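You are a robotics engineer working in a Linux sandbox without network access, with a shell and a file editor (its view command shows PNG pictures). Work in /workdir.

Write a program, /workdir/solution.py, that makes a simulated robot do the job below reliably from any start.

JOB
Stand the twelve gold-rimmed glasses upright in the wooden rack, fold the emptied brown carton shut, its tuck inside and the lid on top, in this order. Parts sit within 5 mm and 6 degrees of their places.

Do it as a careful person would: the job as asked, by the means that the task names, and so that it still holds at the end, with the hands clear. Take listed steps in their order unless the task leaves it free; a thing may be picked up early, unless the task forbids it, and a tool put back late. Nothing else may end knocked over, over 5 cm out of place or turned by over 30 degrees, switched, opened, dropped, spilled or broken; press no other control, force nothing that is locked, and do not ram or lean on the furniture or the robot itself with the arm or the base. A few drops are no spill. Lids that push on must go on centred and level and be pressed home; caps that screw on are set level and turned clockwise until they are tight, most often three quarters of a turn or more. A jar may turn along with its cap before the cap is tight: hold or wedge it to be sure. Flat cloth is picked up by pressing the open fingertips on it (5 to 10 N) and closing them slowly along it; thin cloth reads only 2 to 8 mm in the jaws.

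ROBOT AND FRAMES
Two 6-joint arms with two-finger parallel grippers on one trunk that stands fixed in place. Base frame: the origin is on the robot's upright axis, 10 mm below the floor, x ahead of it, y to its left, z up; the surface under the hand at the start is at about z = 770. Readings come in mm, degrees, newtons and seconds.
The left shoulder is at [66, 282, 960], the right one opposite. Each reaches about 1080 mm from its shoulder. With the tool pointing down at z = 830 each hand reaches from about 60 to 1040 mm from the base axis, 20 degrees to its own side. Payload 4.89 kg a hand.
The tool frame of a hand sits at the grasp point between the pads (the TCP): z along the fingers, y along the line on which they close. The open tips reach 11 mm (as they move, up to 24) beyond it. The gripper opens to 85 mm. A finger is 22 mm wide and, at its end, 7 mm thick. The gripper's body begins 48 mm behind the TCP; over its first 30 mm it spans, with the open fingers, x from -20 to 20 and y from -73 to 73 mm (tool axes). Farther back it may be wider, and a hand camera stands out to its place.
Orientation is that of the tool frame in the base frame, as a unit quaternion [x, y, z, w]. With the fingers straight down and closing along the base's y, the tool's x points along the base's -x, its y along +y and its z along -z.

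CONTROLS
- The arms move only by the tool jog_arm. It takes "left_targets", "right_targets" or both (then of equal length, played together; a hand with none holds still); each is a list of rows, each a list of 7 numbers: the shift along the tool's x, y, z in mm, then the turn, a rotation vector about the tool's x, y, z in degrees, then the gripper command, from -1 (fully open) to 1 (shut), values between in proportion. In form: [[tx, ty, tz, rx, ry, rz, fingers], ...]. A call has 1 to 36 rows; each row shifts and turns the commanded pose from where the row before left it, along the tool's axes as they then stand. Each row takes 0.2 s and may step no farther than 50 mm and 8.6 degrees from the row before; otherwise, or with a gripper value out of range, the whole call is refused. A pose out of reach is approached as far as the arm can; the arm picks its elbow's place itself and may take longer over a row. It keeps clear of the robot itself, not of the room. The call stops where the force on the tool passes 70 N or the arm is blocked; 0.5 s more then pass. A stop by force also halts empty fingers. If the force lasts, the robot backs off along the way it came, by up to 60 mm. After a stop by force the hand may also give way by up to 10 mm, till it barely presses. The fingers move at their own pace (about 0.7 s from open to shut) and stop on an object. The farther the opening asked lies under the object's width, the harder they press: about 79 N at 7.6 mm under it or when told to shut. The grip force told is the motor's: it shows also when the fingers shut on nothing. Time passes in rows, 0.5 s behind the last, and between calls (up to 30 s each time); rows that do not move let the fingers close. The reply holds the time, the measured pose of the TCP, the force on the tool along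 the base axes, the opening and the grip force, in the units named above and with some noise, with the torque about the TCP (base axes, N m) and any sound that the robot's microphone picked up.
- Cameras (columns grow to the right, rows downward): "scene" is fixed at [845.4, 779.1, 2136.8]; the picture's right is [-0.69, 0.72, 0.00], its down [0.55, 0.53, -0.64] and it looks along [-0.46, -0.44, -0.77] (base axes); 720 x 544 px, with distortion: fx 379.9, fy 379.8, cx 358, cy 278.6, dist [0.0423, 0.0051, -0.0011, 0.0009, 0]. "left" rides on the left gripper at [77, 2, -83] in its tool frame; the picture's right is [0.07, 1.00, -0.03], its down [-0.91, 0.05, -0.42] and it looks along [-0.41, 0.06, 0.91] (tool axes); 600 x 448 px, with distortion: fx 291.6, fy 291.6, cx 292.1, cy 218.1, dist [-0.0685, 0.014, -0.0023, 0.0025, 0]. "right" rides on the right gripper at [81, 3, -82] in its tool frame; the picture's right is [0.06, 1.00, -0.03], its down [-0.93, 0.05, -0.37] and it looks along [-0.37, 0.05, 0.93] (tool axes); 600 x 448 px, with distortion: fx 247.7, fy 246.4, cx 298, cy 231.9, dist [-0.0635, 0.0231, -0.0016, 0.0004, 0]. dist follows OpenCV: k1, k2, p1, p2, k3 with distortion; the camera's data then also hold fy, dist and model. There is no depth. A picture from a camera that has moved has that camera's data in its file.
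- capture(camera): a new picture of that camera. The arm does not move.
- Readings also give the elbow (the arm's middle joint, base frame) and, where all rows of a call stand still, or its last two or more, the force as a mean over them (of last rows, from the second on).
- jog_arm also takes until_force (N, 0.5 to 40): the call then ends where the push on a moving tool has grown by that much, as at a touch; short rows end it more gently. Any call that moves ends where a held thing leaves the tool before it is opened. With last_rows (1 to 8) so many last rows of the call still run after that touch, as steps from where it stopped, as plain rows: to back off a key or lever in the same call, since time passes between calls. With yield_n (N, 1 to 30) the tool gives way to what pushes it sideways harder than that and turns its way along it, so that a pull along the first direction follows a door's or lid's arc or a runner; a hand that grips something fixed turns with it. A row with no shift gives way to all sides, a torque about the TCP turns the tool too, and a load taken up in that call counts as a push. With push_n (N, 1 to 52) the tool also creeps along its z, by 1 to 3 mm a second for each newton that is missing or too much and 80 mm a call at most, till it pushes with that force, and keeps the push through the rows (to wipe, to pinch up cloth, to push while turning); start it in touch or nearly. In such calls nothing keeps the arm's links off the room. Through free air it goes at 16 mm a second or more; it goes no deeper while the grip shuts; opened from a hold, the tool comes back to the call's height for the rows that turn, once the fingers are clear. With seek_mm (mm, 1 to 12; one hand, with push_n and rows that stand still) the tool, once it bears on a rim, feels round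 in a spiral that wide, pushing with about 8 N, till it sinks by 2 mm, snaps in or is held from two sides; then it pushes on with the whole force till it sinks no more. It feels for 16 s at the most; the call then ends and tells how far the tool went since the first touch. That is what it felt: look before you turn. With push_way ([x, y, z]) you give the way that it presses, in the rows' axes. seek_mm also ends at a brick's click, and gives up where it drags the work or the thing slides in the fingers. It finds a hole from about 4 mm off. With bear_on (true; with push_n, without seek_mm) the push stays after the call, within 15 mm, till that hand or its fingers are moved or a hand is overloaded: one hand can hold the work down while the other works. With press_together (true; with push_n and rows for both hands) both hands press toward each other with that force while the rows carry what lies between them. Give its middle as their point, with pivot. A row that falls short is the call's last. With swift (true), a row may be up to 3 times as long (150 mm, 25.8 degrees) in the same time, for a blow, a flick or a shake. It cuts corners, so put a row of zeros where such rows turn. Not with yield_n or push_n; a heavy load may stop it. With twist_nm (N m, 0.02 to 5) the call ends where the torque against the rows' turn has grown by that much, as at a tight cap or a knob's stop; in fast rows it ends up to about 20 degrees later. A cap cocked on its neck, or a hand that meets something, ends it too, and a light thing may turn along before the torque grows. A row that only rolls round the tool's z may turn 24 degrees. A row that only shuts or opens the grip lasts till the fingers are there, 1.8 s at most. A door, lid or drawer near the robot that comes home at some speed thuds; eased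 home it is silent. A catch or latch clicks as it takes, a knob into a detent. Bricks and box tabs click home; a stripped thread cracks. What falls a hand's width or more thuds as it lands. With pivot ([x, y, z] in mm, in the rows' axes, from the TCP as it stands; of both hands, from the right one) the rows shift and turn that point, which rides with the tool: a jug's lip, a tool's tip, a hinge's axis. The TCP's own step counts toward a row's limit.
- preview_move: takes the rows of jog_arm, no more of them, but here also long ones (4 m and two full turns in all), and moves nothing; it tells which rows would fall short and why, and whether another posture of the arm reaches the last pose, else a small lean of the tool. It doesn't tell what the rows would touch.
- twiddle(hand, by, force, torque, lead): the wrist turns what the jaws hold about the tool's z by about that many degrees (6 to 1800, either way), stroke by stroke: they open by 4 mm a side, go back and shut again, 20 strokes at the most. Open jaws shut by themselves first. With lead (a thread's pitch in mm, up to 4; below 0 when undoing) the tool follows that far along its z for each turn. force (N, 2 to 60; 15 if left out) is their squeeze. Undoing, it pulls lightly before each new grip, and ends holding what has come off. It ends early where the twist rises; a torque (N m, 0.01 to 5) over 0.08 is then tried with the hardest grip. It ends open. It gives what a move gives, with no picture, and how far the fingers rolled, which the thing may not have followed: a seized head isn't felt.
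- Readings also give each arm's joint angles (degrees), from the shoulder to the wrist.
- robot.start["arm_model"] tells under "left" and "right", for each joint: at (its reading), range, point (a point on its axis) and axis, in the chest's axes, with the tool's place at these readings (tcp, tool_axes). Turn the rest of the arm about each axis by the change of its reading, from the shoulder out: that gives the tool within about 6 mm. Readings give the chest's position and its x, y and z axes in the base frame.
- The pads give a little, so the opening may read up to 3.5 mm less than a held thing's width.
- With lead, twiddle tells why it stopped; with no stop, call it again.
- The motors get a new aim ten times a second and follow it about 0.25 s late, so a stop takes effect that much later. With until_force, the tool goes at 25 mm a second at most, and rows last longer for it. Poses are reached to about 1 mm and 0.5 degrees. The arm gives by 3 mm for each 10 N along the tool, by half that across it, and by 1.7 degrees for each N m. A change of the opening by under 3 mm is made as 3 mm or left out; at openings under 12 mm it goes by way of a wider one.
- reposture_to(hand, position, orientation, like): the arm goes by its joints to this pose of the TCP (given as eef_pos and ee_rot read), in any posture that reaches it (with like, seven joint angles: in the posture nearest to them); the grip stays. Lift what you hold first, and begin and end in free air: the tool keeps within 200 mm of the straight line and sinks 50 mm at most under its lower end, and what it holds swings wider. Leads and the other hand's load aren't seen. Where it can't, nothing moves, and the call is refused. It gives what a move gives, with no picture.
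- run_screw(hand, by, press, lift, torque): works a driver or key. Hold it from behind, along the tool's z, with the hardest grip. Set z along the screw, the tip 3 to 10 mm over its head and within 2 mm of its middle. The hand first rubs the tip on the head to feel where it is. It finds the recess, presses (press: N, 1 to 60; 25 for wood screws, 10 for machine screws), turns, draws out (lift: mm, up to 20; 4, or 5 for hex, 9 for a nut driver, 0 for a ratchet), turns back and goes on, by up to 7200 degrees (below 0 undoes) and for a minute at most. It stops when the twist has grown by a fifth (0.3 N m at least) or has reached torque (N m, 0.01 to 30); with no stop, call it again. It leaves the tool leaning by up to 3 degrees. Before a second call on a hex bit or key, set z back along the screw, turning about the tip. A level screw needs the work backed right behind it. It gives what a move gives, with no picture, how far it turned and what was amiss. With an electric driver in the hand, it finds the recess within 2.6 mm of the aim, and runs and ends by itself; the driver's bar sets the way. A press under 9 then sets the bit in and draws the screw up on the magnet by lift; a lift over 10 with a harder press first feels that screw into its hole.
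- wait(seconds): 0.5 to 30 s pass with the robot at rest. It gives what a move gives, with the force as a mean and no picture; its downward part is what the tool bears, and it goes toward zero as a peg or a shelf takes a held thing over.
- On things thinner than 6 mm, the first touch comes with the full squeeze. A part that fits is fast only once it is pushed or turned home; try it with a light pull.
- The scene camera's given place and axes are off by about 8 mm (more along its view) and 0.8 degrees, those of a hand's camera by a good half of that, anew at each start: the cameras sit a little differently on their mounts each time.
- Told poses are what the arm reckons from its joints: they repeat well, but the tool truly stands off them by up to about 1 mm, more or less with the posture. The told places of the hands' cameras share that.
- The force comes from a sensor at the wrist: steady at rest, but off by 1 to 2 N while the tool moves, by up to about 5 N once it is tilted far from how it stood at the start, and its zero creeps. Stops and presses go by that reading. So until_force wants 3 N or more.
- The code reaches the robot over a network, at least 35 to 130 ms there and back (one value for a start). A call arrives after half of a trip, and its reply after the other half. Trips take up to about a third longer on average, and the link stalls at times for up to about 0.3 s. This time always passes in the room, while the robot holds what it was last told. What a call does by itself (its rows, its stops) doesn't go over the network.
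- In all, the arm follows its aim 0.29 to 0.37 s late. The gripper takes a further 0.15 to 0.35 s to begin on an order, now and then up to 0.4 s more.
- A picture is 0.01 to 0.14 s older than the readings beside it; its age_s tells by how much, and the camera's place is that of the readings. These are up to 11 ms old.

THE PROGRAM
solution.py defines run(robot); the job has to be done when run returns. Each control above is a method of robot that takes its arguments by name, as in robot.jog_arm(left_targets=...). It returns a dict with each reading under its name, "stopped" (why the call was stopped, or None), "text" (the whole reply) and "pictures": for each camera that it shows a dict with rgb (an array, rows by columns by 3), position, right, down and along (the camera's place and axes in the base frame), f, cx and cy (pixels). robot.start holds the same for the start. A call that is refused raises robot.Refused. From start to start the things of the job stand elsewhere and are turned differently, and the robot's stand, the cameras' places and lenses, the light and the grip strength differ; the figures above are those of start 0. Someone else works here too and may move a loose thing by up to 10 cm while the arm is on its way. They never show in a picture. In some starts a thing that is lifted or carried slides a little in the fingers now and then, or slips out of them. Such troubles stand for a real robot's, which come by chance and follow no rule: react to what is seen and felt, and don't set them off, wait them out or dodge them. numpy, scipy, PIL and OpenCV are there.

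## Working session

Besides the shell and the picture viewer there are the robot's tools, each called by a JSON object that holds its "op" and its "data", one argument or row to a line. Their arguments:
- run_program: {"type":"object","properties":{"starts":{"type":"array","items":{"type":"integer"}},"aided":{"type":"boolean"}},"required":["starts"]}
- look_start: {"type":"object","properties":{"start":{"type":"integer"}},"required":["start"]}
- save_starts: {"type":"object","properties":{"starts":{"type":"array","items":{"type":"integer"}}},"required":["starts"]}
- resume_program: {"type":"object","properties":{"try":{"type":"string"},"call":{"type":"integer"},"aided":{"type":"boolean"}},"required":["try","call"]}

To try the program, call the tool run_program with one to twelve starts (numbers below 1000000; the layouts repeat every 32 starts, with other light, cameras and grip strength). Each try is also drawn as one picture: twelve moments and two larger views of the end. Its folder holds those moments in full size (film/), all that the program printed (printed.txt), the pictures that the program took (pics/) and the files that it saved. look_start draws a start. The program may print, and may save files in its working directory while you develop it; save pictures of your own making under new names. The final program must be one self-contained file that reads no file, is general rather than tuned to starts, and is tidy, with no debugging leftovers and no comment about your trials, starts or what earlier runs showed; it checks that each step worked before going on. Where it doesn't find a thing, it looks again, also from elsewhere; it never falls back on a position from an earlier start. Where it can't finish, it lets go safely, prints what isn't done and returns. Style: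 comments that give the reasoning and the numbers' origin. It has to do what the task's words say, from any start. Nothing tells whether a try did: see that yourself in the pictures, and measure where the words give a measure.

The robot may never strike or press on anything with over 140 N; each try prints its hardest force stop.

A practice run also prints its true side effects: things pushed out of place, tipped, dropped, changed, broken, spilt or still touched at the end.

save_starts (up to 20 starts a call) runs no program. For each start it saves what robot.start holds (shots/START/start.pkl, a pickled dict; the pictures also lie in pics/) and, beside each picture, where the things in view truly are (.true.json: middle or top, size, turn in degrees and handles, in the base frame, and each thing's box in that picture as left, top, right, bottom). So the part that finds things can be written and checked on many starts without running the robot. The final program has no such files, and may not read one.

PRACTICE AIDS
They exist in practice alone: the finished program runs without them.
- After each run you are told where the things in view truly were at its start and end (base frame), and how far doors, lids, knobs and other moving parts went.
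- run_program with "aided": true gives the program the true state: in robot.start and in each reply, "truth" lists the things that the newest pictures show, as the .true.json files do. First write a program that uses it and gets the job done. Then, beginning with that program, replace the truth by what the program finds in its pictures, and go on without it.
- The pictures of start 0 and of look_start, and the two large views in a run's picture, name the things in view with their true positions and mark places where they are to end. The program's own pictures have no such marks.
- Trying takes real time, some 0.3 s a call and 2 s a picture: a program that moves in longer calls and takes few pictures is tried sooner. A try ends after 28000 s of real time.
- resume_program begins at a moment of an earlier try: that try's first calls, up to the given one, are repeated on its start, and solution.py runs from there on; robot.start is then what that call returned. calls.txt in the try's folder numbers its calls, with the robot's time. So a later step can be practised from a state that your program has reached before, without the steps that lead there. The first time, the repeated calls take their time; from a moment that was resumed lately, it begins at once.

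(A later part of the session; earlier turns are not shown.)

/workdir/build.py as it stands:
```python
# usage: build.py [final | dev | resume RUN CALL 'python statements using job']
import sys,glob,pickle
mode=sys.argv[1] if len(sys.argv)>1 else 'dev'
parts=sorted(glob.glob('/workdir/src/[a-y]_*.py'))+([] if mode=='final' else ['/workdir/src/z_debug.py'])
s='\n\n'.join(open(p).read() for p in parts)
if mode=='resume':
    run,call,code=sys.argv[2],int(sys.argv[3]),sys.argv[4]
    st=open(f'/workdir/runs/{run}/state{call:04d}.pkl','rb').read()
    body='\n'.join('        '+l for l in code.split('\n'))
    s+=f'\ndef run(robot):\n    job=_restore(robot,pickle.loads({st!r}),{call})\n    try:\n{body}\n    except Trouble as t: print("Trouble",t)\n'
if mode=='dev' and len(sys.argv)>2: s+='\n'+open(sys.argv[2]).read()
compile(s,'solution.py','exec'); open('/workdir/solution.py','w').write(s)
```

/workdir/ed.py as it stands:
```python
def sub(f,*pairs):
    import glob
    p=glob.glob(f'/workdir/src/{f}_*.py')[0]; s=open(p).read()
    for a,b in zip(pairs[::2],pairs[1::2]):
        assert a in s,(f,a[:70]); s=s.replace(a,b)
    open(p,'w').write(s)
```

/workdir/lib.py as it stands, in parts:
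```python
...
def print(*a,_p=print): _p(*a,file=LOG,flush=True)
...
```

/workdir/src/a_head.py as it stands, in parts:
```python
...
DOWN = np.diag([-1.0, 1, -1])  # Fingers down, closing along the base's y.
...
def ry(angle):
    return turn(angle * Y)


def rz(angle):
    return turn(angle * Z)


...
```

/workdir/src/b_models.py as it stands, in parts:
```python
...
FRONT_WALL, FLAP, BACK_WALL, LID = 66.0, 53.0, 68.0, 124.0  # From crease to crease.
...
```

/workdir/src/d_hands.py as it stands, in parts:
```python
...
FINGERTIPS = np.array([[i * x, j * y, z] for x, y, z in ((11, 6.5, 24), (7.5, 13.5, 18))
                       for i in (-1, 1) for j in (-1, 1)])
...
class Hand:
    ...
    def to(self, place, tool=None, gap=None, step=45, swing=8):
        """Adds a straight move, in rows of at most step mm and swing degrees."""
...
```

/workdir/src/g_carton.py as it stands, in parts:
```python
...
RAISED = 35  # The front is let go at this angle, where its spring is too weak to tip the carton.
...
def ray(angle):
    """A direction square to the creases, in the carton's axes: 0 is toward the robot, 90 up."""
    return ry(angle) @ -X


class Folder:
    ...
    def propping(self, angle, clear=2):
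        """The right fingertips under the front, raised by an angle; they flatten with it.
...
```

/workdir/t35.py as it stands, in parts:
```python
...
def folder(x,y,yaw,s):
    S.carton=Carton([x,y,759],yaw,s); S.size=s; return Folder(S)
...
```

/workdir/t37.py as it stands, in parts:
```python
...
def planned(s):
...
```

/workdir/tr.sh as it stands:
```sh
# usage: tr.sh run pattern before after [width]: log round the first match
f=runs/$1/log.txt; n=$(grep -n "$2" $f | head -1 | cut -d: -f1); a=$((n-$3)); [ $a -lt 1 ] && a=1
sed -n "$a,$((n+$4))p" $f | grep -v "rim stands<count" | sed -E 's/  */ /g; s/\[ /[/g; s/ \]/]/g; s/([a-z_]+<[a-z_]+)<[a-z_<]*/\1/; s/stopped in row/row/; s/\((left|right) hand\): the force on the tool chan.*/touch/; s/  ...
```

```bash
cd /workdir && chmod +x *.sh; ./tr.sh 084_start66 "== fold " 0 46 230
```

```text
== fold () after call 287
c288 l t625 look<approach [701.9 252.6 956.5] e [0.1 0.3 -0.9] F [0. 0.5 -0.2] gap 40.1 
c289 CAP 58 left look<approach C[828,175,790]-101/0 fwall=90.0 stuck=40.2
 fit carton[828. 175.9 755.4] -10.8 1.063 q0.95 seen0.89
c290 l t626 arrive<pinch [634. 296.5 818.5] e [-0. 0.2 -0.3] F [0.5 0.5 0.] gap 40.1 
c291 l t629 grip<pinch [634.9 296.3 790.2] e [0.9 -0. 1.4] F [0.6 0.9 1.6] gap 1.7 
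c292 l t635 pull<fold [417.6 264.8 795.6] e [0.9 -0. 0.2] F [0.6 0.5 0.3] gap 1.7 
== raise_front () after call 292
c293 r t638 look<pin [640.4 105.7 970.2] e [1.7 0.4 0.] F [1.1 0.5 -0.1] gap 0.0 
c294 CAP 59 right look<pin C[629,182,791]-90/0 stuck=1.2 tflap=90.4
 fit carton[629.6 182.3 755.4] -0.1 1.063 q0.97 seen0.98
c295 r t640 bear_down<press [657.7 114.1 851.7] e [0.6 0.3 0.3] F [0.5 1. 0.7] gap 0.0 
c296 r t642 bear_down<press [658.2 113.7 845.] e [1.1 -0.1 -6.4] F [1.4 -1.1 14.] gap 0.0 
 lowest 62.2
c297 l t644 raise_front<fold [457.6 264.2 856.2] e [0.2 -0.3 0.5] F [0.9 0.3 -1.] gap 1.7 
c298 r t647 arrive<raise_front [382.8 144. 906.3] e [-0.2 -1.4 -13.9] F [0.4 1.1 1.9] gap 0.0 
c299 r t649 raise_front<fold [424.1 146.6 810.2] e [0.1 1.3 -0.6] F [0.1 0.9 2.1] gap 0.0 
c300 l t650 grip<release [457.6 264.3 856.3] e [0.2 -0.2 0.6] F [-0.3 0.3 0.3] gap 13.9 
c301 l t651 raise_front<fold [477.9 264.4 884.9] e [0.5 -0. 0.5] F [0. -0.2 0.] gap 13.9 
== fold_flap () after call 301
c302 l t653 look<pin [630. 235.7 972.1] e [0.3 0.2 1.3] F [-0.3 0.6 -0.2] gap 0.0 
c303 CAP 60 left look<pin C[628,182,790]-90/0 stuck=-7.9 tflap=74.3
 fit carton[629.5 181.7 755.4] 0.1 1.063 q0.96 seen0.76
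c304 l t655 bear_down<press [657.2 181.6 851.6] e [0.1 -0.2 -0.5] F [0. 0.1 0.3] gap 0.0 
c305 l t657 bear_down<press [657.2 181.3 847.9] e [0.1 -0.5 -4.2] F [-3.9 1.5 16.1] gap 0.0 
 lowest 64.4
c306 r t665 bear_down<press [507.2 144.4 853.6] e [-60.8 4.2 0.5] F [-0.3 1.1 0.8] gap 0.0 
c307 r t672 bear_down<press [537.9 144. 866.6] e [-30.1 3.8 13.5] F [0.1 0.7 1.1] gap 0.0 
c308 r t680 bear_down<press [567.6 141.4 853.1] e [-0.4 1.2 0.] F [0.3 0.5 0.8] gap 0.0 
c309 r t682 bear_down<press [568.3 141.6 848.9] e [0.3 1.4 -4.2] F [-1.3 0.8 15.8] gap 0.0 thud 
 lowest 66.2
== fold_lid () after call 309
c310 l t684 arrive<fold_lid [657.5 181.4 986.3] e [0.4 -0.4 -11.8] F [0.1 0.5 0.] gap 0.0 
c311 l t688 feel<fold_lid [925.9 263.6 894.9] e [-1.2 1.5 1.1] F [0.2 0.1 0.4] gap 0.0 
c312 l t692 feel<fold_lid [925.8 264.8 794.1] e [-1.3 2.7 0.3] F [-0.2 0.2 0.5] gap 0.0 
c313 l t700 bear_down<press [844.6 263.7 878.2] e [229.1 -7.9 18.2] F [0.6 0.4 0.1] gap 0.0 
c314 l t708 bear_down<press [723.7 265.8 912.9] e [108.2 -5.8 52.9] F [1.2 0. 0.2] gap 0.0 thud 
c315 l t716 bear_down<press [614. 271.8 860.8] e [-1.5 0.2 0.8] F [2.1 -0.2 0.9] gap 0.0 
c316 l t718 bear_down<press [612.7 271.9 857.6] e [-2.8 0.3 -2.4] F [-4. -1.3 13.6] gap 0.0 
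 lowest 71.2
c317 r t721 look<fold_lid [647. 83.2 1009.3] e [-0.8 1.5 -10.9] F [0.6 0.5 0.2] gap 0.0 
c318 CAP 61 right look<fold_lid C[631,182,790]-90/0 stuck=-7.8 clid=-0.0
 fit shut carton[629.5 182.6 755.4] -0.0 1.063 q0.61 seen1.00
== weigh_down () after call 318
== take_rack () after call 318
c319 r t724 look<approach [730.4 -132.7 906.1] e [0.1 -0.4 -0.1] F [0.1 0.5 -0.5] gap 1.9 
c320 CAP 62 right look<approach C[631,182,790]-90/0 stuck=-7.8 clid=-0.0
```

```bash
cd /workdir && cp -r src src_084 && cat > /tmp/e.py <<'EOF'
from ed import sub
sub('g', 'RAISED = 35 ', 'RAISED = 27 ',
 'tool = rz(self.carton.yaw) @ ry(angle) @ rz(-90) @ DOWN', 'tool = rz(self.carton.yaw) @ ry(angle - 1) @ rz(-90) @ DOWN',
 'self.propping(RAISED, 12)', 'self.propping(RAISED, 14)')
EOF
PYTHONPATH=. python3 /tmp/e.py && python3 build.py resume 084_start66 287 'watch()
Folder.fold_lid=lambda s:None
job.fold()'; cat > t39.py <<'EOF'
from t37 import *
for s in range(32):
    j,C0,T=planned(s); C=j.scene.carton; q,t=j.folder.propping(RAISED,14)
    b=q+50*rz(C.yaw)@ray(RAISED)
    print(s, round(C.size,2), C.place, 'low', round(q[2]+np.min(FINGERTIPS@t[2])-C.place[2],1), 'wrist', b-255*t[:,2], 'body', round((q-48*t[:,2])[2]-C.place[2]-20*abs(t[2,0])-45*abs(t[2,1])))
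EOF
python3 t39.py | head -12
```

```text
0 1.0 [636. 168. 769.] low 12.0 wrist [216.  18. 974.] body 25
1 1.02 [637. 212. 761.] low 12.6 wrist [215.  62. 967.] body 26
2 1.07 [627. 184. 755.] low 14.3 wrist [196.  32. 962.] body 27
3 1.08 [599. 101. 752.] low 14.9 wrist [165. -51. 960.] body 28
4 1.06 [612. 265. 764.] low 14.1 wrist [197.  77. 971.] body 27
5 0.98 [636. 135. 769.] low 11.2 wrist [224. -21. 973.] body 24
6 1.07 [611. 273. 751.] low 14.5 wrist [179. 121. 959.] body 27
7 1.03 [600. 188. 757.] low 13.0 wrist [176.  37. 963.] body 26
8 0.98 [655. 160. 754.] low 11.5 wrist [256. -32. 958.] body 24
9 0.98 [534. 127. 760.] low 11.3 wrist [121. -30. 964.] body 24
10 1.04 [630. 243. 759.] low 13.3 wrist [244.   7. 965.] body 26
11 1.06 [619. 161. 768.] low 14.1 wrist [189.  10. 975.] body 27
```

{"op": "resume_program", "data": {
  "try": "084_start66",
  "call": 287,
  "aided": true
}}

```text
start 66: the program ran to its end; ended at 686 s after 58 calls; force stops 0; side effects: dozen carton is still touched; dozen carton flap is still touched; picture: runs/085_start66/film.png
truly, at the start (base frame, mm): wooden glass rack middle [736.0, -100.0, 765.0], turned -101.0 degrees; gold-rimmed shot glass middle [898.0, 244.0, 791.0], turned -101.0 degrees; gold-rimmed shot glass middle [888.0, 190.0, 791.0], turned -101.0 degrees; gold-rimmed shot glass middle [877.0, 136.0, 791.0], turned -101.0 degrees; gold-rimmed shot glass middle [867.0, 83.0, 791.0], turned -101.0 degrees; gold-rimmed shot glass middle [843.0, 255.0, 791.0], turned -101.0 degrees; gold-rimmed shot glass middle [833.0, 201.0, 791.0], turned -101.0 degrees; gold-rimmed shot glass middle [822.0, 147.0, 791.0], turned -101.0 degrees; gold-rimmed shot glass middle [812.0, 93.0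, 791.0], turned -101.0 degrees; gold-rimmed shot glass middle [788.0, 265.0, 791.0], turned -101.0 degrees; gold-rimmed shot glass middle [777.0, 212.0, 791.0], turned -101.0 degrees; gold-rimmed shot glass middle [767.0, 158.0, 791.0], turned -101.0 degrees; gold-rimmed shot glass middle [756.0, 104.0, 791.0], turned -101.0 degrees; brown carton middle [827.0, 174.0, 790.0], turned -101.0 degrees; kitchen scale tare button middle [639.0, 383.0, 774.0], slid to -0.0 (shut 0.0, open 2.0); brown carton slotted tuck middle [626.0, 213.0, 768.0], turned to 40.0 degrees (shut 0.0, open 80.0)
truly, at the end (base frame, mm): wooden glass rack middle [736.0, -100.0, 765.0], turned -101.0 degrees; gold-rimmed shot glass middle [654.0, -184.0, 798.0], turned -101.0 degrees; gold-rimmed shot glass middle [716.0, -198.0, 798.0], turned 41.0 degrees; gold-rimmed shot glass middle [743.0, -68.0, 798.0], turned -100.0 degrees; gold-rimmed shot glass middle [731.0, -132.0, 798.0], turned 40.0 degrees; gold-rimmed shot glass middle [782.0, -210.0, 798.0], turned 40.0 degrees; gold-rimmed shot glass middle [756.0, -2.0, 798.0], turned -100.0 degrees; gold-rimmed shot glass middle [795.0, -145.0, 798.0], turned 39.0 degrees; gold-rimmed shot glass middle [666.0, -119.0, 798.0], turned -100.0 degrees; gold-rimmed shot glass middle [679.0, -55.0, 798.0], turned -100.0 degrees; gold-rimmed shot glass middle [808.0, -80.0, 798.0], turned 39.0 degrees; gold-rimmed shot glass middle [693.0, 11.0, 798.0], turned -99.0 degrees; gold-rimmed shot glass middle [822.0, -16.0, 798.0], turned 43.0 degrees; brown carton middle [629.0, 182.0, 790.0], turned -89.0 degrees; brown carton top flap middle [570.0, 182.0, 827.0], turned to -0.0 degrees (shut 0.0, open 100.0); brown carton slotted tuck middle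 [601.0, 182.0, 817.0], turned to -11.4 degrees (shut 0.0, open 80.0)
truly, parts that move: kitchen scale tare button slides from 0 (shut) to 2 (open) mm: -0 at the start, -0 to -0 on the way, -0 at the end; brown carton slotted tuck turns from 0 (shut) to 80 (open) degrees: 40 at the start, -11.5 to 40.2 on the way, -11.4 at the end; brown carton lid turns from 0 (shut) to 100 (open) degrees: 60 at the start, 60 to 60.6 on the way, 60.6 at the end; brown carton front wall turns from 0 (shut) to 90 (open) degrees: 90 at the start, 90 to 90 on the way, 90 at the end; brown carton back wall turns from 0 (shut) to 90 (open) degrees: 40.2 at the start, 40.2 to 42.2 on the way, 42.2 at the end; brown carton top flap turns from 0 (shut) to 100 (open) degrees: 87.7 at the start, -0 to 90.2 on the way, -0 at the end
```

```bash
cd /workdir && ./tr.sh 085_start66 "== fold " 0 70 170 | grep -v "^ fit"
```

```text
== fold () after call 289
c290 l t625 look<approach [701.4 252.2 957.2] e [-0.4 -0.1 -0.2] F [-0.2 0.4 -0.1] gap 40.1 
c291 CAP 1 right look<approach C[828,175,790]-101/0 fwall=90.0 stuck=40.2
c292 CAP 2 left look<approach C[828,175,790]-101/0 fwall=90.0 stuck=40.2
c293 CAP 3 left look<approach C[828,175,790]-101/0 fwall=90.0 stuck=40.2
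c294 l t627 arrive<pinch [633.9 297.4 819.4] e [0.4 0.8 0.6] F [0. 0.1 0.3] gap 40.1 
c295 CAP 4 right arrive<pinch C[828,175,790]-101/0 stuck=40.2
c296 CAP 5 left arrive<pinch C[828,175,790]-101/0 stuck=40.2
c297 l t630 grip<pinch [633.4 296.5 789.3] e [-0.1 -0.1 0.5] F [0.3 1. 2.1] gap 1.7 
c298 CAP 6 right grip<pinch C[828,176,790]-101/0 stuck=0.3
c299 CAP 7 left grip<pinch C[828,177,790]-101/0 stuck=0.4
c300 l t635 pull<fold [416.3 264.4 795.9] e [0.2 -0.4 0.5] F [0.4 0.5 0.1] gap 1.7 
c301 CAP 8 right pull<fold C[628,181,790]-90/0 stuck=0.1 tflap=90.2
c302 CAP 9 left pull<fold C[628,181,790]-90/0 stuck=0.1 tflap=90.2
== raise_front () after call 302
c303 r t639 look<pin [637.2 106. 966.4] e [-1.4 0.7 -3.8] F [0.2 0.5 -0.2] gap 0.0 
c304 CAP 10 right look<pin C[628,183,790]-90/0 stuck=0.0 tflap=90.2
c305 CAP 11 left look<pin C[628,183,790]-90/0 stuck=0.1 tflap=90.2
c306 CAP 12 right look<pin C[628,183,790]-90/0 stuck=0.1 tflap=90.2
c307 r t640 bear_down<press [657.5 114.5 851.2] e [0.6 -0. -0.2] F [0.6 0.6 -0.2] gap 0.0 
c308 CAP 13 right bear_down<press C[628,183,790]-90/0 stuck=0.0 tflap=90.1
c309 CAP 14 left bear_down<press C[628,183,790]-90/0 stuck=0.0 tflap=90.1
c310 r t642 bear_down<press [658. 114.6 844.8] e [1.1 0.1 -6.6] F [-0.2 -0.2 15.] gap 0.0 
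c311 CAP 15 right bear_down<press C[628,183,790]-90/0 stuck=-0.3 tflap=90.1
c312 CAP 16 left bear_down<press C[628,183,790]-90/0 stuck=-0.3 tflap=90.1
 lowest 62.1
c313 l t646 raise_front<fold [443.2 262.5 843.9] e [0.7 -0.7 0.8] F [-0.9 -0.2 0.] gap 1.7 
c314 CAP 17 right raise_front<fold C[628,182,790]-89/0 stuck=-10.0 tflap=73.0
c315 CAP 18 left raise_front<fold C[628,182,790]-89/0 stuck=-9.9 tflap=72.8
c316 r t649 arrive<raise_front [373.8 142.9 907.1] e [0.7 -0.5 -13.1] F [0.5 1.5 0.9] gap 0.0 
c317 CAP 19 right arrive<raise_front C[628,182,790]-89/0 stuck=-11.0 tflap=70.6
c318 CAP 20 left arrive<raise_front C[628,182,790]-89/0 stuck=-11.0 tflap=70.6
c319 r t651 raise_front<fold [418.1 143.6 792.8] e [0.4 -0.1 -0.6] F [0.3 1.1 2.5] gap 0.0 
c320 CAP 21 right raise_front<fold C[628,182,790]-89/0 stuck=-11.4 tflap=69.8
c321 CAP 22 left raise_front<fold C[628,182,790]-89/0 stuck=-11.4 tflap=69.8
c322 l t652 grip<release [443. 262.6 842.9] e [0.5 -0.6 -0.2] F [0. 0. 0.4] gap 13.9 
c323 CAP 23 right grip<release C[628,182,790]-89/0 stuck=-11.5 tflap=69.3
c324 CAP 24 left grip<release C[628,182,790]-89/0 stuck=-11.5 tflap=69.3
c325 l t654 raise_front<fold [458.3 263. 874.7] e [0.5 -0.3 0.2] F [-0.1 0.2 -0.1] gap 13.9 
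c326 CAP 25 right raise_front<fold C[628,182,790]-89/0 stuck=-11.5 tflap=69.3
c327 CAP 26 left raise_front<fold C[628,182,790]-89/0 stuck=-11.5 tflap=69.3
== fold_flap () after call 327
c328 l t657 look<pin [628.5 235.7 970.] e [0.1 -0.2 -0.8] F [0.1 0.2 0.1] gap 0.0 
c329 CAP 27 right look<pin C[628,182,790]-89/0 stuck=-11.5 tflap=69.1
c330 CAP 28 left look<pin C[628,182,790]-89/0 stuck=-11.5 tflap=69.1
c331 CAP 29 left look<pin C[628,182,790]-89/0 stuck=-11.5 tflap=69.1
c332 l t658 bear_down<press [656.4 181.9 852.3] e [-0.1 -0.4 0.2] F [0.3 0.5 0.4] gap 0.0 
c333 CAP 30 right bear_down<press C[628,182,790]-89/0 stuck=-11.5 tflap=69.1
c334 CAP 31 left bear_down<press C[628,182,790]-89/0 stuck=-11.5 tflap=69.1
c335 l t660 bear_down<press [656.9 181.9 847.9] e [0.4 -0.4 -4.2] F [-3.5 1.6 16.4] gap 0.0 
c336 CAP 32 right bear_down<press C[628,182,790]-89/0 stuck=-11.5 tflap=69.0
c337 CAP 33 left bear_down<press C[628,182,790]-89/0 stuck=-11.5 tflap=69.0
 lowest 64.4
c338 r t668 bear_down<press [499.5 141.7 850.5] e [-68.3 2.1 -2.6] F [0.5 0.9 0.9] gap 0.0 
c339 r t676 bear_down<press [535.9 141.4 866.1] e [-31.9 1.8 13.] F [0.3 1.2 1.2] gap 0.0 
c340 r t684 bear_down<press [567.8 138.6 852.5] e [-0. -1. -0.6] F [0.7 0.9 0.8] gap 0.0 
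c341 CAP 34 right bear_down<press C[629,182,790]-89/0 tflap=5.5 stuck=-11.4
c342 CAP 35 left bear_down<press C[629,182,790]-89/0 tflap=5.5 stuck=-11.4
c343 r t686 bear_down<press [568.4 138.4 848.7] e [0.6 -1.2 -4.4] F [0. 0.7 14.6] gap 0.0 thud 
c344 CAP 36 right bear_down<press C[629,182,790]-89/0 tflap=-0.0 stuck=-11.4
c345 CAP 37 left bear_down<press C[629,182,790]-89/0 tflap=-0.0 stuck=-11.4
 lowest 66.0
```

```bash
cd /workdir && python3 dv.py 1 2 085_start66 17 18 19 21
```

```text
(no output)
```

View /workdir/v/a.png

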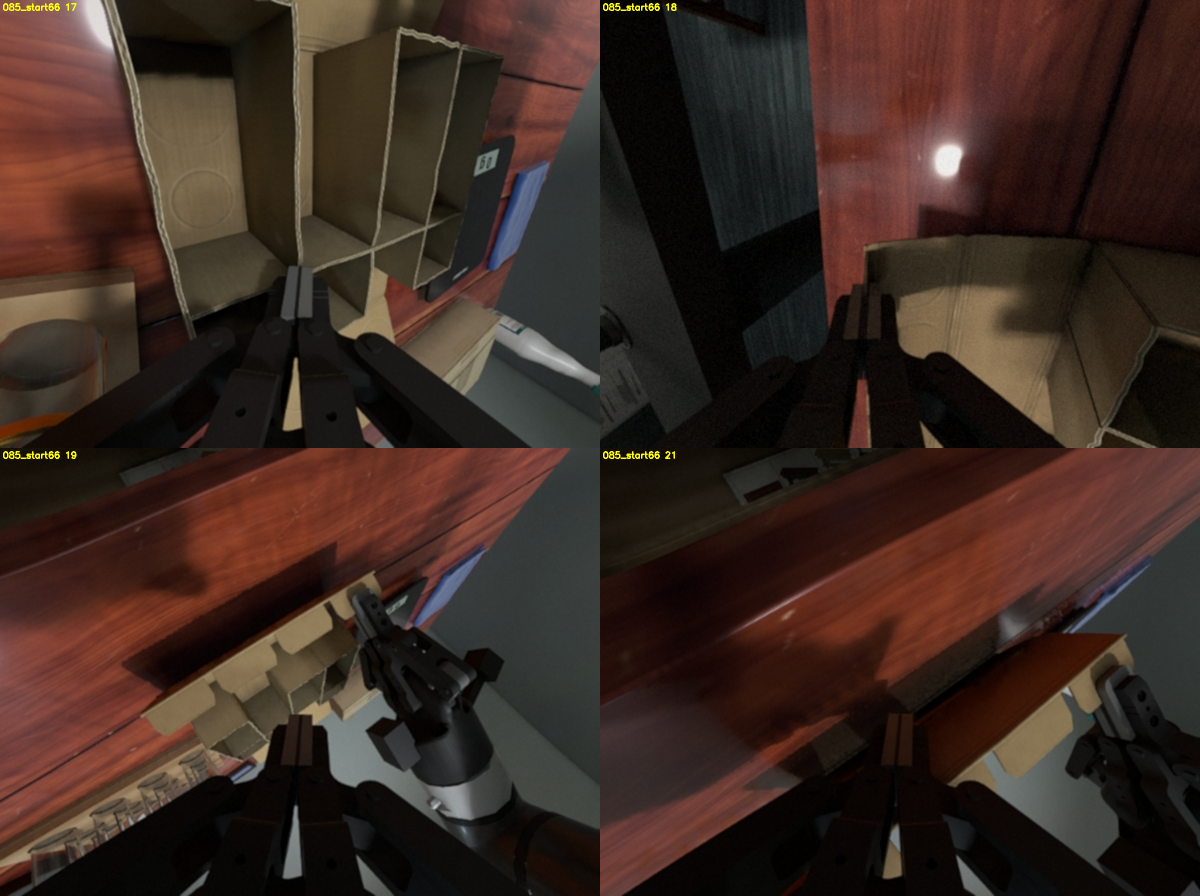

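```bash
cd /workdir && cat > /tmp/e.py <<'EOF'
from ed import sub
sub('g', 'RAISED = 27 ', 'RAISED = 35 ',
 'ry(angle - 1) @ rz(-90)', 'ry(angle + 1) @ rz(-90)',
 'self.propping(RAISED, 14)', 'self.propping(RAISED, 13)',
 'def pinching(self, angle):', 'def pinching(self, angle, stretch=0):',
 '(FRONT_WALL + FLAP) * ray(angle) + 1.5', '(FRONT_WALL + FLAP + stretch) * ray(angle) + 1.5',
 '''        for angle in np.linspace(4, RAISED, 9):
            left.to(*self.pinching(angle))
''', '''        # Drawn taut: with 1 mm of slack wall and flap would sag by 15 degrees, and bend the tuck by half that.
        for angle, stretch in np.linspace((4, 1), (RAISED, 4), 9):
            left.to(*self.pinching(angle, stretch))
''')
EOF
PYTHONPATH=. python3 /tmp/e.py && python3 build.py resume 084_start66 287 'watch()
Folder.fold_lid=lambda s:None
job.fold()'
```

```text
(no output)
```

{"op": "resume_program", "data": {
  "try": "084_start66",
  "call": 287,
  "aided": true
}}

```text
start 66: the program ran to its end; ended at 686 s after 58 calls; force stops 0; side effects: dozen carton is still touched; dozen carton flap is still touched; picture: runs/086_start66/film.png
truly, at the start (base frame, mm): wooden glass rack middle [736.0, -100.0, 765.0], turned -101.0 degrees; gold-rimmed shot glass middle [898.0, 244.0, 791.0], turned -101.0 degrees; gold-rimmed shot glass middle [888.0, 190.0, 791.0], turned -101.0 degrees; gold-rimmed shot glass middle [877.0, 136.0, 791.0], turned -101.0 degrees; gold-rimmed shot glass middle [867.0, 83.0, 791.0], turned -101.0 degrees; gold-rimmed shot glass middle [843.0, 255.0, 791.0], turned -101.0 degrees; gold-rimmed shot glass middle [833.0, 201.0, 791.0], turned -101.0 degrees; gold-rimmed shot glass middle [822.0, 147.0, 791.0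], turned -101.0 degrees; gold-rimmed shot glass middle [812.0, 93.0, 791.0], turned -101.0 degrees; gold-rimmed shot glass middle [788.0, 265.0, 791.0], turned -101.0 degrees; gold-rimmed shot glass middle [777.0, 212.0, 791.0], turned -101.0 degrees; gold-rimmed shot glass middle [767.0, 158.0, 791.0], turned -101.0 degrees; gold-rimmed shot glass middle [756.0, 104.0, 791.0], turned -101.0 degrees; brown carton middle [827.0, 174.0, 790.0], turned -101.0 degrees; kitchen scale tare button middle [639.0, 383.0, 774.0], slid to -0.0 (shut 0.0, open 2.0); brown carton slotted tuck middle [626.0, 213.0, 768.0], turned to 40.0 degrees (shut 0.0, open 80.0)
truly, at the end (base frame, mm): wooden glass rack middle [736.0, -100.0, 765.0], turned -101.0 degrees; gold-rimmed shot glass middle [654.0, -184.0, 798.0], turned -101.0 degrees; gold-rimmed shot glass middle [716.0, -198.0, 798.0], turned 41.0 degrees; gold-rimmed shot glass middle [743.0, -68.0, 798.0], turned -100.0 degrees; gold-rimmed shot glass middle [731.0, -132.0, 798.0], turned 40.0 degrees; gold-rimmed shot glass middle [782.0, -210.0, 798.0], turned 40.0 degrees; gold-rimmed shot glass middle [756.0, -2.0, 798.0], turned -100.0 degrees; gold-rimmed shot glass middle [795.0, -145.0, 798.0], turned 39.0 degrees; gold-rimmed shot glass middle [666.0, -119.0, 798.0], turned -100.0 degrees; gold-rimmed shot glass middle [679.0, -55.0, 798.0], turned -100.0 degrees; gold-rimmed shot glass middle [808.0, -80.0, 798.0], turned 39.0 degrees; gold-rimmed shot glass middle [693.0, 11.0, 798.0], turned -99.0 degrees; gold-rimmed shot glass middle [822.0, -16.0, 798.0], turned 43.0 degrees; brown carton middle [625.0, 183.0, 790.0], turned -90.0 degrees; brown carton top flap middle [566.0, 183.0, 827.0], turned to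 -0.0 degrees (shut 0.0, open 100.0); brown carton slotted tuck middle [594.0, 183.0, 816.0], turned to -0.8 degrees (shut 0.0, open 80.0)
truly, parts that move: kitchen scale tare button slides from 0 (shut) to 2 (open) mm: -0 at the start, -0 to -0 on the way, -0 at the end; brown carton slotted tuck turns from 0 (shut) to 80 (open) degrees: 40 at the start, -1.2 to 40.2 on the way, -0.8 at the end; brown carton front wall turns from 0 (shut) to 90 (open) degrees: 90 at the start, 90 to 90 on the way, 90 at the end; brown carton top flap turns from 0 (shut) to 100 (open) degrees: 90.6 at the start, -0 to 90.6 on the way, -0 at the end
```

```bash
cd /workdir && ./tr.sh 086_start66 "== fold " 0 70 170 | grep -v "right .*C\["
```

```text
== fold () after call 289
c290 l t625 look<approach [701.4 252.8 957.2] e [-0.4 0.5 -0.2] F [0. 0.7 -0.2] gap 40.1 
c292 CAP 2 left look<approach C[828,175,790]-101/0 fwall=90.0 stuck=40.2
c293 CAP 3 left look<approach C[828,175,790]-101/0 fwall=90.0 stuck=40.2
 fit carton[827.9 175.7 755.4] -10.8 1.063 q0.95 seen0.89
c294 l t627 arrive<pinch [634.3 295.8 818.9] e [-0.2 -0.2 0.1] F [0.2 0.2 0.3] gap 40.1 
c296 CAP 5 left arrive<pinch C[828,175,790]-101/0 stuck=40.2
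c297 l t630 grip<pinch [634.8 295.8 789.5] e [0.3 -0.2 0.7] F [0.2 -0.1 1.2] gap 1.7 
c299 CAP 7 left grip<pinch C[828,176,790]-101/0 stuck=1.9
c300 l t635 pull<fold [417.5 264.6 795.5] e [0.4 -0.2 0.2] F [0.2 -0.1 0.] gap 1.7 
c302 CAP 9 left pull<fold C[629,183,791]-90/0 stuck=2.3 tflap=90.6
== raise_front () after call 302
c303 r t639 look<pin [637.9 105.7 966.4] e [-0.7 0.4 -3.8] F [0.1 0.3 -0.3] gap 0.0 
c305 CAP 11 left look<pin C[629,184,791]-90/0 stuck=2.2 tflap=90.6
 fit carton[629.2 184. 755.4] 0.4 1.063 q0.96 seen0.97
c307 r t640 bear_down<press [657.5 116.1 851.5] e [0.2 0.3 0.1] F [0.7 0.7 0.1] gap 0.0 
c309 CAP 14 left bear_down<press C[629,184,791]-90/0 stuck=2.2 tflap=90.5
c310 r t642 bear_down<press [658.2 115.9 845.] e [0.9 0.1 -6.4] F [0.4 0.2 14.8] gap 0.0 
c312 CAP 16 left bear_down<press C[629,184,790]-90/0 stuck=1.8 tflap=90.5
 lowest 62.2
c313 l t645 raise_front<fold [454.8 263. 858.7] e [1.5 -1.7 0.9] F [4.7 -1.5 -4.1] gap 1.7 
c315 CAP 18 left raise_front<fold C[627,184,791]-89/0 stuck=-1.2 tflap=89.1
c316 r t648 arrive<raise_front [383.6 145.6 905.6] e [1.2 0.6 -14.6] F [0.7 0.9 2.2] gap 0.0 
c318 CAP 20 left arrive<raise_front C[624,183,790]-90/0 stuck=-0.8 tflap=88.8
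c319 r t651 raise_front<fold [422.5 144.9 810.5] e [-0.8 -0.3 0.5] F [0.2 1.2 2.1] gap 0.0 
c321 CAP 22 left raise_front<fold C[624,183,790]-90/0 stuck=-0.8 tflap=88.7
c322 l t653 grip<release [453.7 264. 858.8] e [0.4 -0.7 1.] F [-0.3 -0.1 0.] gap 13.9 
c324 CAP 24 left grip<release C[624,183,790]-90/0 stuck=-0.8 tflap=88.0
c325 l t654 raise_front<fold [473.9 264.1 886.7] e [0.1 -0.7 0.5] F [-0.2 0.2 -0.1] gap 13.9 
c327 CAP 26 left raise_front<fold C[624,183,790]-90/0 stuck=-0.8 tflap=87.9
== fold_flap () after call 327
c328 l t656 look<pin [629.9 237.1 971.4] e [1.1 -0.1 0.6] F [0. 0.3 -0.2] gap 0.0 
c330 CAP 28 left look<pin C[624,183,790]-90/0 stuck=-0.8 tflap=87.8
c331 CAP 29 left look<pin C[624,183,790]-90/0 stuck=-0.8 tflap=87.8
 fit carton[625.1 182.7 755.4] 0.5 1.063 q0.95 seen0.75
c332 l t658 bear_down<press [652.9 183. 851.9] e [0.1 0.1 -0.2] F [0.2 0.3 0.7] gap 0.0 
c334 CAP 31 left bear_down<press C[624,183,790]-90/0 stuck=-0.8 tflap=87.7
c335 l t660 bear_down<press [653. 183. 848.] e [0.2 0.1 -4.1] F [-3.6 1.4 16.] gap 0.0 
c337 CAP 33 left bear_down<press C[624,183,790]-90/0 stuck=-0.8 tflap=87.5
 lowest 64.4
c338 r t668 bear_down<press [501.4 144.1 854.6] e [-62.4 3.2 1.5] F [0.2 0.3 0.5] gap 0.0 
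c339 r t676 bear_down<press [532.3 143.2 867.9] e [-31.5 2.3 14.8] F [0.3 0.9 0.8] gap 0.0 thud 
c340 r t684 bear_down<press [562. 140.8 853.2] e [-1.8 -0.1 0.1] F [0.9 0.6 0.8] gap 0.0 
c342 CAP 35 left bear_down<press C[625,183,790]-90/0 tflap=6.8 stuck=-0.8
c343 r t686 bear_down<press [562.5 140.8 848.8] e [-1.3 -0.1 -4.3] F [-0.7 0.6 16.3] gap 0.0 thud 
c345 CAP 37 left bear_down<press C[625,183,790]-90/0 tflap=-0.0 stuck=-0.8
 lowest 66.0
```

```bash
cd /workdir && cat st.py t36.py; python3 st.py 081 084 | tail -12; grep -h "rim hand_over" runs/08[14]_*/log.txt | sed -E 's/  */ /g' | awk '{print}' | sed -E 's/.*off//' | sort -t'[' -k2 | awk 'NR%6==0' | head -20
```

```text
# statistics of hand-overs and pocket touches
import re,sys,glob,numpy as np
np.set_printoptions(precision=1,suppress=True,linewidth=200)
num=lambda s:np.array(s.split(),float)
for f in sorted(sum((glob.glob(f'runs/{p}*/log.txt') for p in sys.argv[1:]),[])):
    out=[];L=[]
    for blk in open(f).read().split('\n== '):
        m=re.search(r'rim hand_over.* off \[(.*?)\] tilt \[(.*?)\]',blk)
        t=[num(x)[2]-10 for x in re.findall(r'feel<stand_in_rack.* e \[(.*?)\].*stopped',blk)]
        if m: out.append(' '.join('%.0f'%v for v in num(m[1]))+':'+','.join('%.1f'%v for v in t))
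        elif t: L.append(','.join('%.1f'%v for v in t))
    print(f.split('/')[1][-7:],' | '.join(out),' IN',' '.join(L))
# replays the stray search on logged rounds
from dv import *
for r in sys.argv[1:]:
    s=open(f'runs/{r}/log.txt').read()
    for part in s.split('DROP ')[1:]:
        n=[int(l.split()[2]) for l in part.split('\n') if 'CAP' in l and 'look_for' in l][:8]
        if not n: continue
        vs=[cap(r,i) for i in n]; v=vs[0]; known=pickle.load(open(glob.glob(f'runs/{r}/cap{n[0]:03d}_*')[0],'rb'))['known']
        e,ax=vs[1].frame(); area=e+310*ax@unit([0,-.22,1]); steps=np.arange(-140,141,5)
        table=(at_height(area,v.carton.place[2])+steps[:,None,None]*X+steps[:,None]*Y).reshape(-1,3)
        g=np.vstack([table]+[table[t.covers(table)]*[1,1,0]+t.at((t.top-k)*Z)*Z for t,k in ((v.rack,3),(v.carton,3),(v.carton,15))])
        G=[];o=''
        for m in (4,8):
            t0=time.time(); p,q=find_glass(vs[:m],g,known,v.rack.size,G); G=[p]
            o+=f" q{q:.2f} {min((round(np.linalg.norm(t['centre']-p[:3])),t['tilt']) for w in vs for t in w.truth if 'shot' in t['name'])} {np.degrees(np.arccos(p[5])):.0f} {time.time()-t0:.0f}s"
        print(r,part[:5].strip(),o,flush=True)
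start59 1 -2 3:0.6 | -0 1 2:0.8 | 0 5 -3:0.8 | 0 -1 5:0.7 | 0 1 2:1.6 | 0 -0 4:2.4  IN 0.9 2.0 0.8 1.8 0.3 0.8 1.2 0.3
_start9 -4 1 1:1.4 | -3 -6 8:1.4 | -3 -2 4:0.6 | -2 -7 11:0.9 | -0 1 -0:1.7 | -1 -5 6:1.8  IN 0.1 0.0 0.1 0.1 0.1 0.2
start66 1 4 -4:0.4 | 1 4 -4:0.5 | 1 5 -5:0.8 | 1 5 -4:0.8 | 0 6 -6:1.4 | -0 6 -4:1.9  IN 0.8 0.1 0.1 0.8 0.2 0.3 2.6 0.4
start68 0 3 -2:0.7 | 1 5 -2:1.8 | -0 4 -1:1.2 | -1 4 -3:1.3 | 0 5 -5:2.7 | -1 4 -2:1.6  IN 0.4 0.0 0.1 0.5 0.1 0.4 0.9 0.4
start70 -0 1 -4:0.1 | -0 1 -2:0.1 | 1 3 -1:0.8 | 1 2 -4:0.7 | -0 3 -2:2.2  IN 0.0 0.0 0.4 0.1 0.1 0.0
start73 -1 -2 3:0.1 | 0 0 1:-0.1 | 0 2 -1:-0.1 | 1 1 -0:0.0 | 1 1 2:1.6 | 1 -5 7:1.7  IN 0.3 0.2 0.0 0.1 0.1 0.2 0.2 -0.2
start75 0 1 1:1.6 | 2 -3 7:0.7 | 3 -4 8:1.4 | 3 -5 7:1.4 | 4 -4 7:1.8 | 2 1 -1:2.3  IN 0.3 0.1 0.1 0.0 0.1 0.1 0.6 0.0
start77 -1 8 -9:1.7 | 0 -0 0:1.5 | -1 5 -3:1.7 | 2 -7 9:1.0 | -2 3 -2:3.6 | -1 5 -3:3.8  IN 0.0 0.0 -0.2 0.1 -0.2 0.1 0.0 -0.4
start79 2 -5 5:-0.1 | 2 -4 7:0.2 | 3 -4 5:1.0 | 3 -7 8:-0.1 | 2 -3 4:1.9 | 3 -1 2:1.0  IN 0.6 1.6 0.9 0.8 0.4 1.2 0.8 0.2
start81 1 -2 0:-0.3 | 1 -4 3:0.7 | 1 -2 0:-0.1 | 1 -4 2:-0.3 | -0 -2 3:1.4 | 1 -3 2:0.8  IN 0.3 1.4 0.6 0.5 1.3 0.4 1.1 0.4
start83 -4 3 -5:-3.9 | -1 2 -3:0.6 | -4 2 -4:1.7 | -5 4 -4:4.9,4.5  IN 0.3 0.1 0.3 0.1 1.3 0.8
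start94 -3 1 0:0.6 | -2 -6 7:0.7 | -1 -5 8:0.8 | -2 0 1:0.8 | -1 -3 7:1.6 | -3 3 -1:2.8  IN 0.5 0.0 0.3 0.3 0.3 0.0 0.1 -0.3
 [ 0.2 -1.1 3.5] tilt [ 1.1 -0.2 -2.6] q0.89
 [ 0.5 2.3 -1.9] tilt [ 0.6 -0.1 -1.1] q0.94
 [ 0.7 5. -3.8] tilt [0.1 0. 0.1] q1.00
 [ 0.9 -0.3 1.8] tilt [ 2. -0.1 -1.6] q0.90
 [ 1.1 5. -4.6] tilt [0.1 0. 0.3] q1.00
 [ 1.2 3.7 -1.3] tilt [ 1.7 -0. -0.9] q0.92
 [ 2.2 -2.8 3.7] tilt [-5.6 0.1 -3.2] q0.82
 [ 2.7 -4.5 5.2] tilt [-2.9 -0.1 -2.8] q0.72
 [ 3.9 -1.6 2.9] tilt [-8.4 0.9 2.3] q0.87
 [-0.3 6.1 -3.5] tilt [0.2 0. 0.5] q1.00
 [-0.7 4.1 -2.6] tilt [ 0.9 -0. -0.4] q1.00
 [-1. 4.2 -1.9] tilt [ 0. -0. -0.6] q0.96
 [-2.1 -5.6 7.4] tilt [ 1. -0.2 -4.2] q0.81
 [-3.6 1.1 0.6] tilt [-5.3 0.3 0.6] q0.70
 [0.4 1. 2.3] tilt [-2.2 -0.1 -1. ] q0.96
```

```bash
cd /workdir && ./tr.sh 084_start70 "TROUBLE" 8 95 170 | grep -v "^ fit"; cat dv.py
```

```text
c260 r t582 turn_into_rack<rack_upturned [419.8 -319.1 999.7] e [-0.2 0.9 -0.3] F [-0.3 0. 0.4] gap 57.5 
== rack_upturned () after call 260
c261 l t587 look<approach [825.1 299.8 879.7] e [0.3 0. 0.2] F [-3.2 -1. 1.4] gap 45.6 
c262 CAP 54 left look<approach C[771,271,786]-94/0 clid=60.6 bwall=42.2
c263 l t592 make_room<rack_upturned [824.5 299.7 834.2] e [-0. -0.2 5.5] F [-4.5 -2.1 11.1] gap 42.5 
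c264 l t593 grip<make_room [824.7 300.1 834.3] e [0.2 0.2 5.6] F [-3.3 -2.5 13.] gap 41.1 
c265 l t596 feel<make_room [809.4 296.4 914.] e [173.3 38.8 0.8] F [-2.7 -1.7 1.1] gap 35.7 row 11 (left hand): the held thing left the tool; the commanded pose is now th
!! TROUBLE rack_upturned Trouble('row 11 (left hand): the held thing left the tool; the commanded pose is now the measured one')
== recover () after call 265
c266 l t597 grip<release [809.5 296.4 914.] e [0.1 0. 0.] F [-2.5 -1.7 0.9] gap 46.9 
c267 l t603 free<free_hands [499.9 300.1 1000.] e [-0.1 0.1 0.] F [-0.2 0. -0.4] gap 46.9 
c268 r t605 free<free_hands [419.6 -320.5 999.5] e [-0.4 -0.5 -0.5] F [-0.3 -0.4 1.1] gap 57.5 
c269 r t608 look<locate [734.4 -6.7 1006.1] e [-0.8 0.4 -0.3] F [-0.3 -0.1 0.4] gap 57.5 
c270 CAP 55 right look<locate C[771,271,786]-94/0 stuck=40.2 tflap=89.1
c271 r t611 look<locate [712.6 7. 1006.5] e [0.4 -0.3 0.1] F [0. -0.2 1.] gap 57.5 
c272 CAP 56 right look<locate C[771,271,786]-94/0 stuck=40.2 tflap=89.1
c273 r t616 count_racked<recover [419.4 -319.6 997.9] e [-0.6 0.4 -2.1] F [-0.4 0. 0.1] gap 57.5 
c274 l t618 look<locate [763.3 272.2 999.4] e [-0.1 0.2 0.3] F [-0.4 0.1 0.] gap 46.9 
c275 CAP 57 left look<locate C[771,271,786]-94/0 fwall=90.0 bwall=90.0
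c276 l t621 recover [500. 299.2 999.1] e [0. -0.8 -0.9] F [-0.5 0.3 -0.2] gap 46.9 
c277 l t626 look<look_for_one [808.2 235.1 991.] e [0.4 0.6 0.4] F [0. 1.7 -0.1] gap 0.0 
c278 CAP 58 left look<look_for_one C[771,271,786]-94/0 bwall=90.0 clid=62.2
c279 l t630 look<look_for_one [747.3 298.4 991.1] e [-0.2 0.4 0.5] F [-0.2 0.4 -0.3] gap 0.0 
c280 CAP 59 left look<look_for_one C[771,271,786]-94/0 fwall=90.0 bwall=90.0
c281 l t632 look<look_for_one [799.8 309.3 987.7] e [-0.1 -0.5 -0.5] F [-0.3 -0.5 -0.2] gap 0.0 
c282 CAP 60 left look<look_for_one C[771,271,786]-94/0 bwall=90.0 fwall=90.0
c283 l t635 look<look_for_one [811.1 358.8 991.3] e [0.1 0.5 0.7] F [-1.1 -1. 0.4] gap 0.0 
c284 CAP 61 left look<look_for_one C[771,271,786]-94/0
 glass n4 [832. 242.8 795.5] [98.3 -10.9 14.6] q0.10 true (70, 87)
c285 l t644 look<look_for_one [764.1 312.7 976.2] e [-0.2 -0.1 -0.5] F [-2.3 -1.2 -0.4] gap 0.0 
c286 CAP 62 left look<look_for_one C[771,271,786]-94/0 fwall=90.0 bwall=90.0
c287 l t647 look<look_for_one [774.4 216.9 980.6] e [-0.1 0.4 -0.7] F [0.4 1.1 -0.2] gap 0.0 
c288 CAP 63 left look<look_for_one C[771,271,786]-94/0 bwall=90.0 fwall=90.0
c289 l t650 look<look_for_one [825.6 315.1 980.6] e [0. 0.1 -0.7] F [-1.1 -2.2 -0.2] gap 0.0 
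c290 CAP 64 left look<look_for_one C[771,271,786]-94/0 bwall=90.0 clid=62.2
c291 l t653 look<look_for_one [762.2 175.2 977.6] e [0.2 0. 0.9] F [0.3 2.6 -0.6] gap 0.0 
c292 CAP 65 left look<look_for_one C[771,271,786]-94/0 fwall=90.0 bwall=90.0
 glass n8 [767.1 299. 821.3] [99.8 -6.5 -2.4] q0.03 true (113, 87)
c293 l t664 look<look_for_one [763.6 294.3 999.3] e [-0.1 -0.2 -0.2] F [-0.3 0.1 -0.1] gap 0.0 
c294 CAP 66 left look<look_for_one C[771,271,786]-94/0 fwall=90.0 bwall=90.0
c295 l t666 look<look_for_one [674.8 267.5 977.] e [-0.2 0.2 0.3] F [-0.6 1.8 0.4] gap 0.0 
c296 CAP 67 left look<look_for_one C[771,271,786]-94/0 fwall=90.0 tflap=89.1
c297 l t668 look<look_for_one [675.9 334.2 976.4] e [-0.3 0.3 -0.3] F [-1.5 -0.1 0.7] gap 0.0 
c298 CAP 68 left look<look_for_one C[771,271,786]-94/0 fwall=90.0 tflap=89.1
c299 l t671 look<look_for_one [766.7 304.1 998.5] e [-0.1 -0.6 -1.] F [-0.3 -0.1 -0.4] gap 0.0 
c300 CAP 69 left look<look_for_one C[771,271,786]-94/0 fwall=90.0 bwall=90.0
 glass n12 [958.7 171.6 764.2] [-82.4 9.9 -55.8] q0.05 true (154, 87)
c301 l t685 recover [500.3 299.2 998.2] e [0.3 -0.8 -1.8] F [0. 0.9 -0.5] gap 0.0 
c302 r t691 look<look_for_one [560.9 -134.8 1003.3] e [0.2 0.4 -1.6] F [-0.7 0.7 0.6] gap 0.0 
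c303 CAP 70 right look<look_for_one C[771,271,786]-94/0 stuck=40.2 tflap=89.1
c304 r t695 look<look_for_one [540.9 -81.2 1004.9] e [-0.6 0.9 0.] F [-1. -0.7 0.9] gap 0.0 
c305 CAP 71 right look<look_for_one C[771,271,786]-94/0 stuck=40.2 tflap=89.1 fwall=90.0
c306 r t697 look<look_for_one [676.2 -82.4 984.5] e [-0.3 -0.3 -0.6] F [0. 0.1 0.9] gap 0.0 
c307 CAP 72 right look<look_for_one C[771,271,786]-94/0 stuck=40.2 tflap=89.1
c308 r t700 look<look_for_one [594.9 -63.1 1005.5] e [0.3 -0.3 0.6] F [-0.5 -0.3 0.7] gap 0.0 
c309 CAP 73 right look<look_for_one C[771,271,786]-94/0 stuck=40.2 tflap=89.1
 glass n4 [713.1 -189.2 767.] [-95. -20.2 -23.6] q0.04 true (85, 0)
c310 r t708 look<look_for_one [672.7 -124.3 995.] e [0.3 0.2 -0.2] F [-2. -0.3 1.] gap 0.0 
c311 CAP 74 right look<look_for_one C[771,271,786]-94/0 stuck=40.2 tflap=89.1
c312 r t710 look<look_for_one [807.7 -259.2 976.5] e [0.4 0.2 0.8] F [0. 0.8 1.3] gap 0.0 
c313 CAP 75 right look<look_for_one C[771,271,786]-94/0 stuck=40.2
c314 r t714 look<look_for_one [729.6 -119.3 975.2] e [-0.3 -0.3 -0.5] F [-0.4 -0.7 0.7] gap 0.0 
c315 CAP 76 right look<look_for_one C[771,271,786]-94/0 stuck=40.2 tflap=89.1
c316 r t716 look<look_for_one [648.6 -229.8 995.7] e [0.2 0.1 0.5] F [-0.3 0.7 1.4] gap 0.0 
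c317 CAP 77 right look<look_for_one C[771,271,786]-94/0 stuck=40.2 tflap=89.1
 glass n8 [720.6 -192. 760.9] [-94.4 -29.5 14.7] q0.02 true (87, 0)
c318 r t724 look<look_for_one [712.3 -164.7 1006.1] e [-0.2 -0.1 -0.5] F [-0.4 -0.8 1.1] gap 0.0 
c319 CAP 78 right look<look_for_one C[771,271,786]-94/0 stuck=40.2 tflap=89.1
c320 r t727 look<look_for_one [645.2 -201.4 995.3] e [0.4 0.2 0.1] F [-1. 0.2 1.4] gap 0.0 
c321 CAP 79 right look<look_for_one C[771,271,786]-94/0 stuck=40.2 tflap=89.1
c322 r t729 look<look_for_one [656.2 -151.1 995.5] e [-0.2 -0.5 0.3] F [-1.5 -0.6 1.1] gap 0.0 
c323 CAP 80 right look<look_for_one C[771,271,786]-94/0 stuck=40.2 tflap=89.1
c324 r t731 look<look_for_one [744.6 -207.5 1005.8] e [0.2 0.3 -0.8] F [-0.7 0.2 0.9] gap 0.0 
c325 CAP 81 right look<look_for_one C[771,271,786]-94/0 stuck=40.2 tflap=89.1
 glass n12 [720.6 -192.2 760.8] [-94.1 -31. 13.7] q0.02 true (88, 0)
c326 r t742 recover [421.8 -320.8 1001.7] e [1.8 -0.8 1.7] F [-0.3 -0.1 0.8] gap 0.0 
c327 l t745 look<look_for_one [727.3 211.2 990.1] e [0.1 -0.5 -0.5] F [0.1 1.8 -0.9] gap 0.0 
c328 CAP 82 left look<look_for_one C[771,271,786]-94/0 fwall=90.0 tflap=89.1 stuck=40.2 bwall=90.0
c329 l t749 look<look_for_one [667.8 275.3 991.3] e [0.8 0.1 0.7] F [-1. 0.5 0.] gap 0.0 
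c330 CAP 83 left look<look_for_one C[771,271,786]-94/0 fwall=90.0 stuck=40.2
c331 l t751 look<look_for_one [790.6 277.3 986.8] e [0.2 0.6 -1.4] F [-0.3 -1. -0.3] gap 0.0 
c332 CAP 84 left look<look_for_one C[771,271,786]-94/0 bwall=90.0 fwall=90.0
c333 l t754 look<look_for_one [730.4 335.4 991.] e [-0.1 0. 0.4] F [-1.8 -0.5 0.4] gap 0.0 
c334 CAP 85 left look<look_for_one C[771,271,786]-94/0 fwall=90.0 tflap=89.1 stuck=40.2
 glass n4 [653.4 417.3 775.7] [-9.4 -91.7 -38.7] q0.15 true (248, 87)
c335 l t764 look<look_for_one [587. 487.2 978.] e [1.3 -0.1 1.3] F [-2. -1.2 0.2] gap 0.0 
c336 CAP 86 left look<look_for_one C[771,271,786]-94/0 stuck=40.2 tflap=89.1
import glob,pickle,time,sys,json,os
for f in sorted(glob.glob('/workdir/src/[a-c]_*.py')): exec(open(f).read())
np.set_printoptions(precision=2,suppress=True,linewidth=200)
def cap(run,n):
    f=glob.glob(f'/workdir/runs/{run}/cap{n:03d}_*.pkl')[0]; d=pickle.load(open(f,'rb')); h=f.split('_')[-1][:-4]; l=d['last']
    if d['pic']['rgb'].ndim<3: d['pic']['rgb']=cv2.imdecode(d['pic']['rgb'],1)
    v=View(d['pic'],d.get('mount',np.zeros(6)),np.array(l[h+'_eef_pos']),Rotation.from_quat(l[h+'_ee_rot']).as_matrix(),l[h+'_finger_gap'])
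    v.h=h; v.truth=d['truth']; v.name=f'{f.split("/")[-2]} {n}'; v.last=l
    v.rack,v.carton=[t and k(*t) for k,t in zip((Rack,Carton),d.get('things',(None,None)))]
    return v
def tags(run): return {int(l.split()[2]):l.split()[4] for l in open(glob.glob(f'/workdir/runs/{run}/log.txt')[0]) if ' CAP ' in l}
def draw(v,pts=(),crop=None,img=None):
    im=cv2.resize(v.picture['rgb'][:,:,::-1] if img is None else img,None,fx=2,fy=2,interpolation=cv2.INTER_CUBIC)
    for P in pts:
        for p in v.project(np.atleast_2d(P)): cv2.circle(im,tuple(np.round((p*2+.5)*4).astype(int)),5,(255,255,0),-1,cv2.LINE_AA,2)
    if crop is not None:
        c=v.project(np.array(crop[0]))*2; im=cv2.getRectSubPix(im,(crop[1]*2,crop[1]*2),tuple(np.clip(c,0,[1199,895])))
    cv2.putText(im,v.name,(5,20),0,.6,(0,255,255),2)
    return im
def gray(a,lo,hi): return cv2.cvtColor(np.uint8(np.clip((a-lo)/(hi-lo),0,1)*255),cv2.COLOR_GRAY2BGR)
def sheet(ims,cols=3,s=.5,out='a'):
    ims=[cv2.resize(i,None,fx=s,fy=s,interpolation=cv2.INTER_AREA) for i in ims]
    H=max(i.shape[0] for i in ims);W=max(i.shape[1] for i in ims); rows=(len(ims)+cols-1)//cols
    M=np.zeros((H*rows,W*cols,3),np.uint8)
    for k,i in enumerate(ims): M[k//cols*H:k//cols*H+i.shape[0],k%cols*W:k%cols*W+i.shape[1]]=i
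    cv2.imwrite(f'/workdir/v/{out}.png',M)
if __name__=='__main__' and sys.argv[0].endswith('dv.py'):
    ims=[]
    for a in sys.argv[3:]:
        if a.isdigit(): ims.append(draw(cap(run,int(a))))
        else: run=a
    sheet(ims,int(sys.argv[2]),float(sys.argv[1])/2)
```

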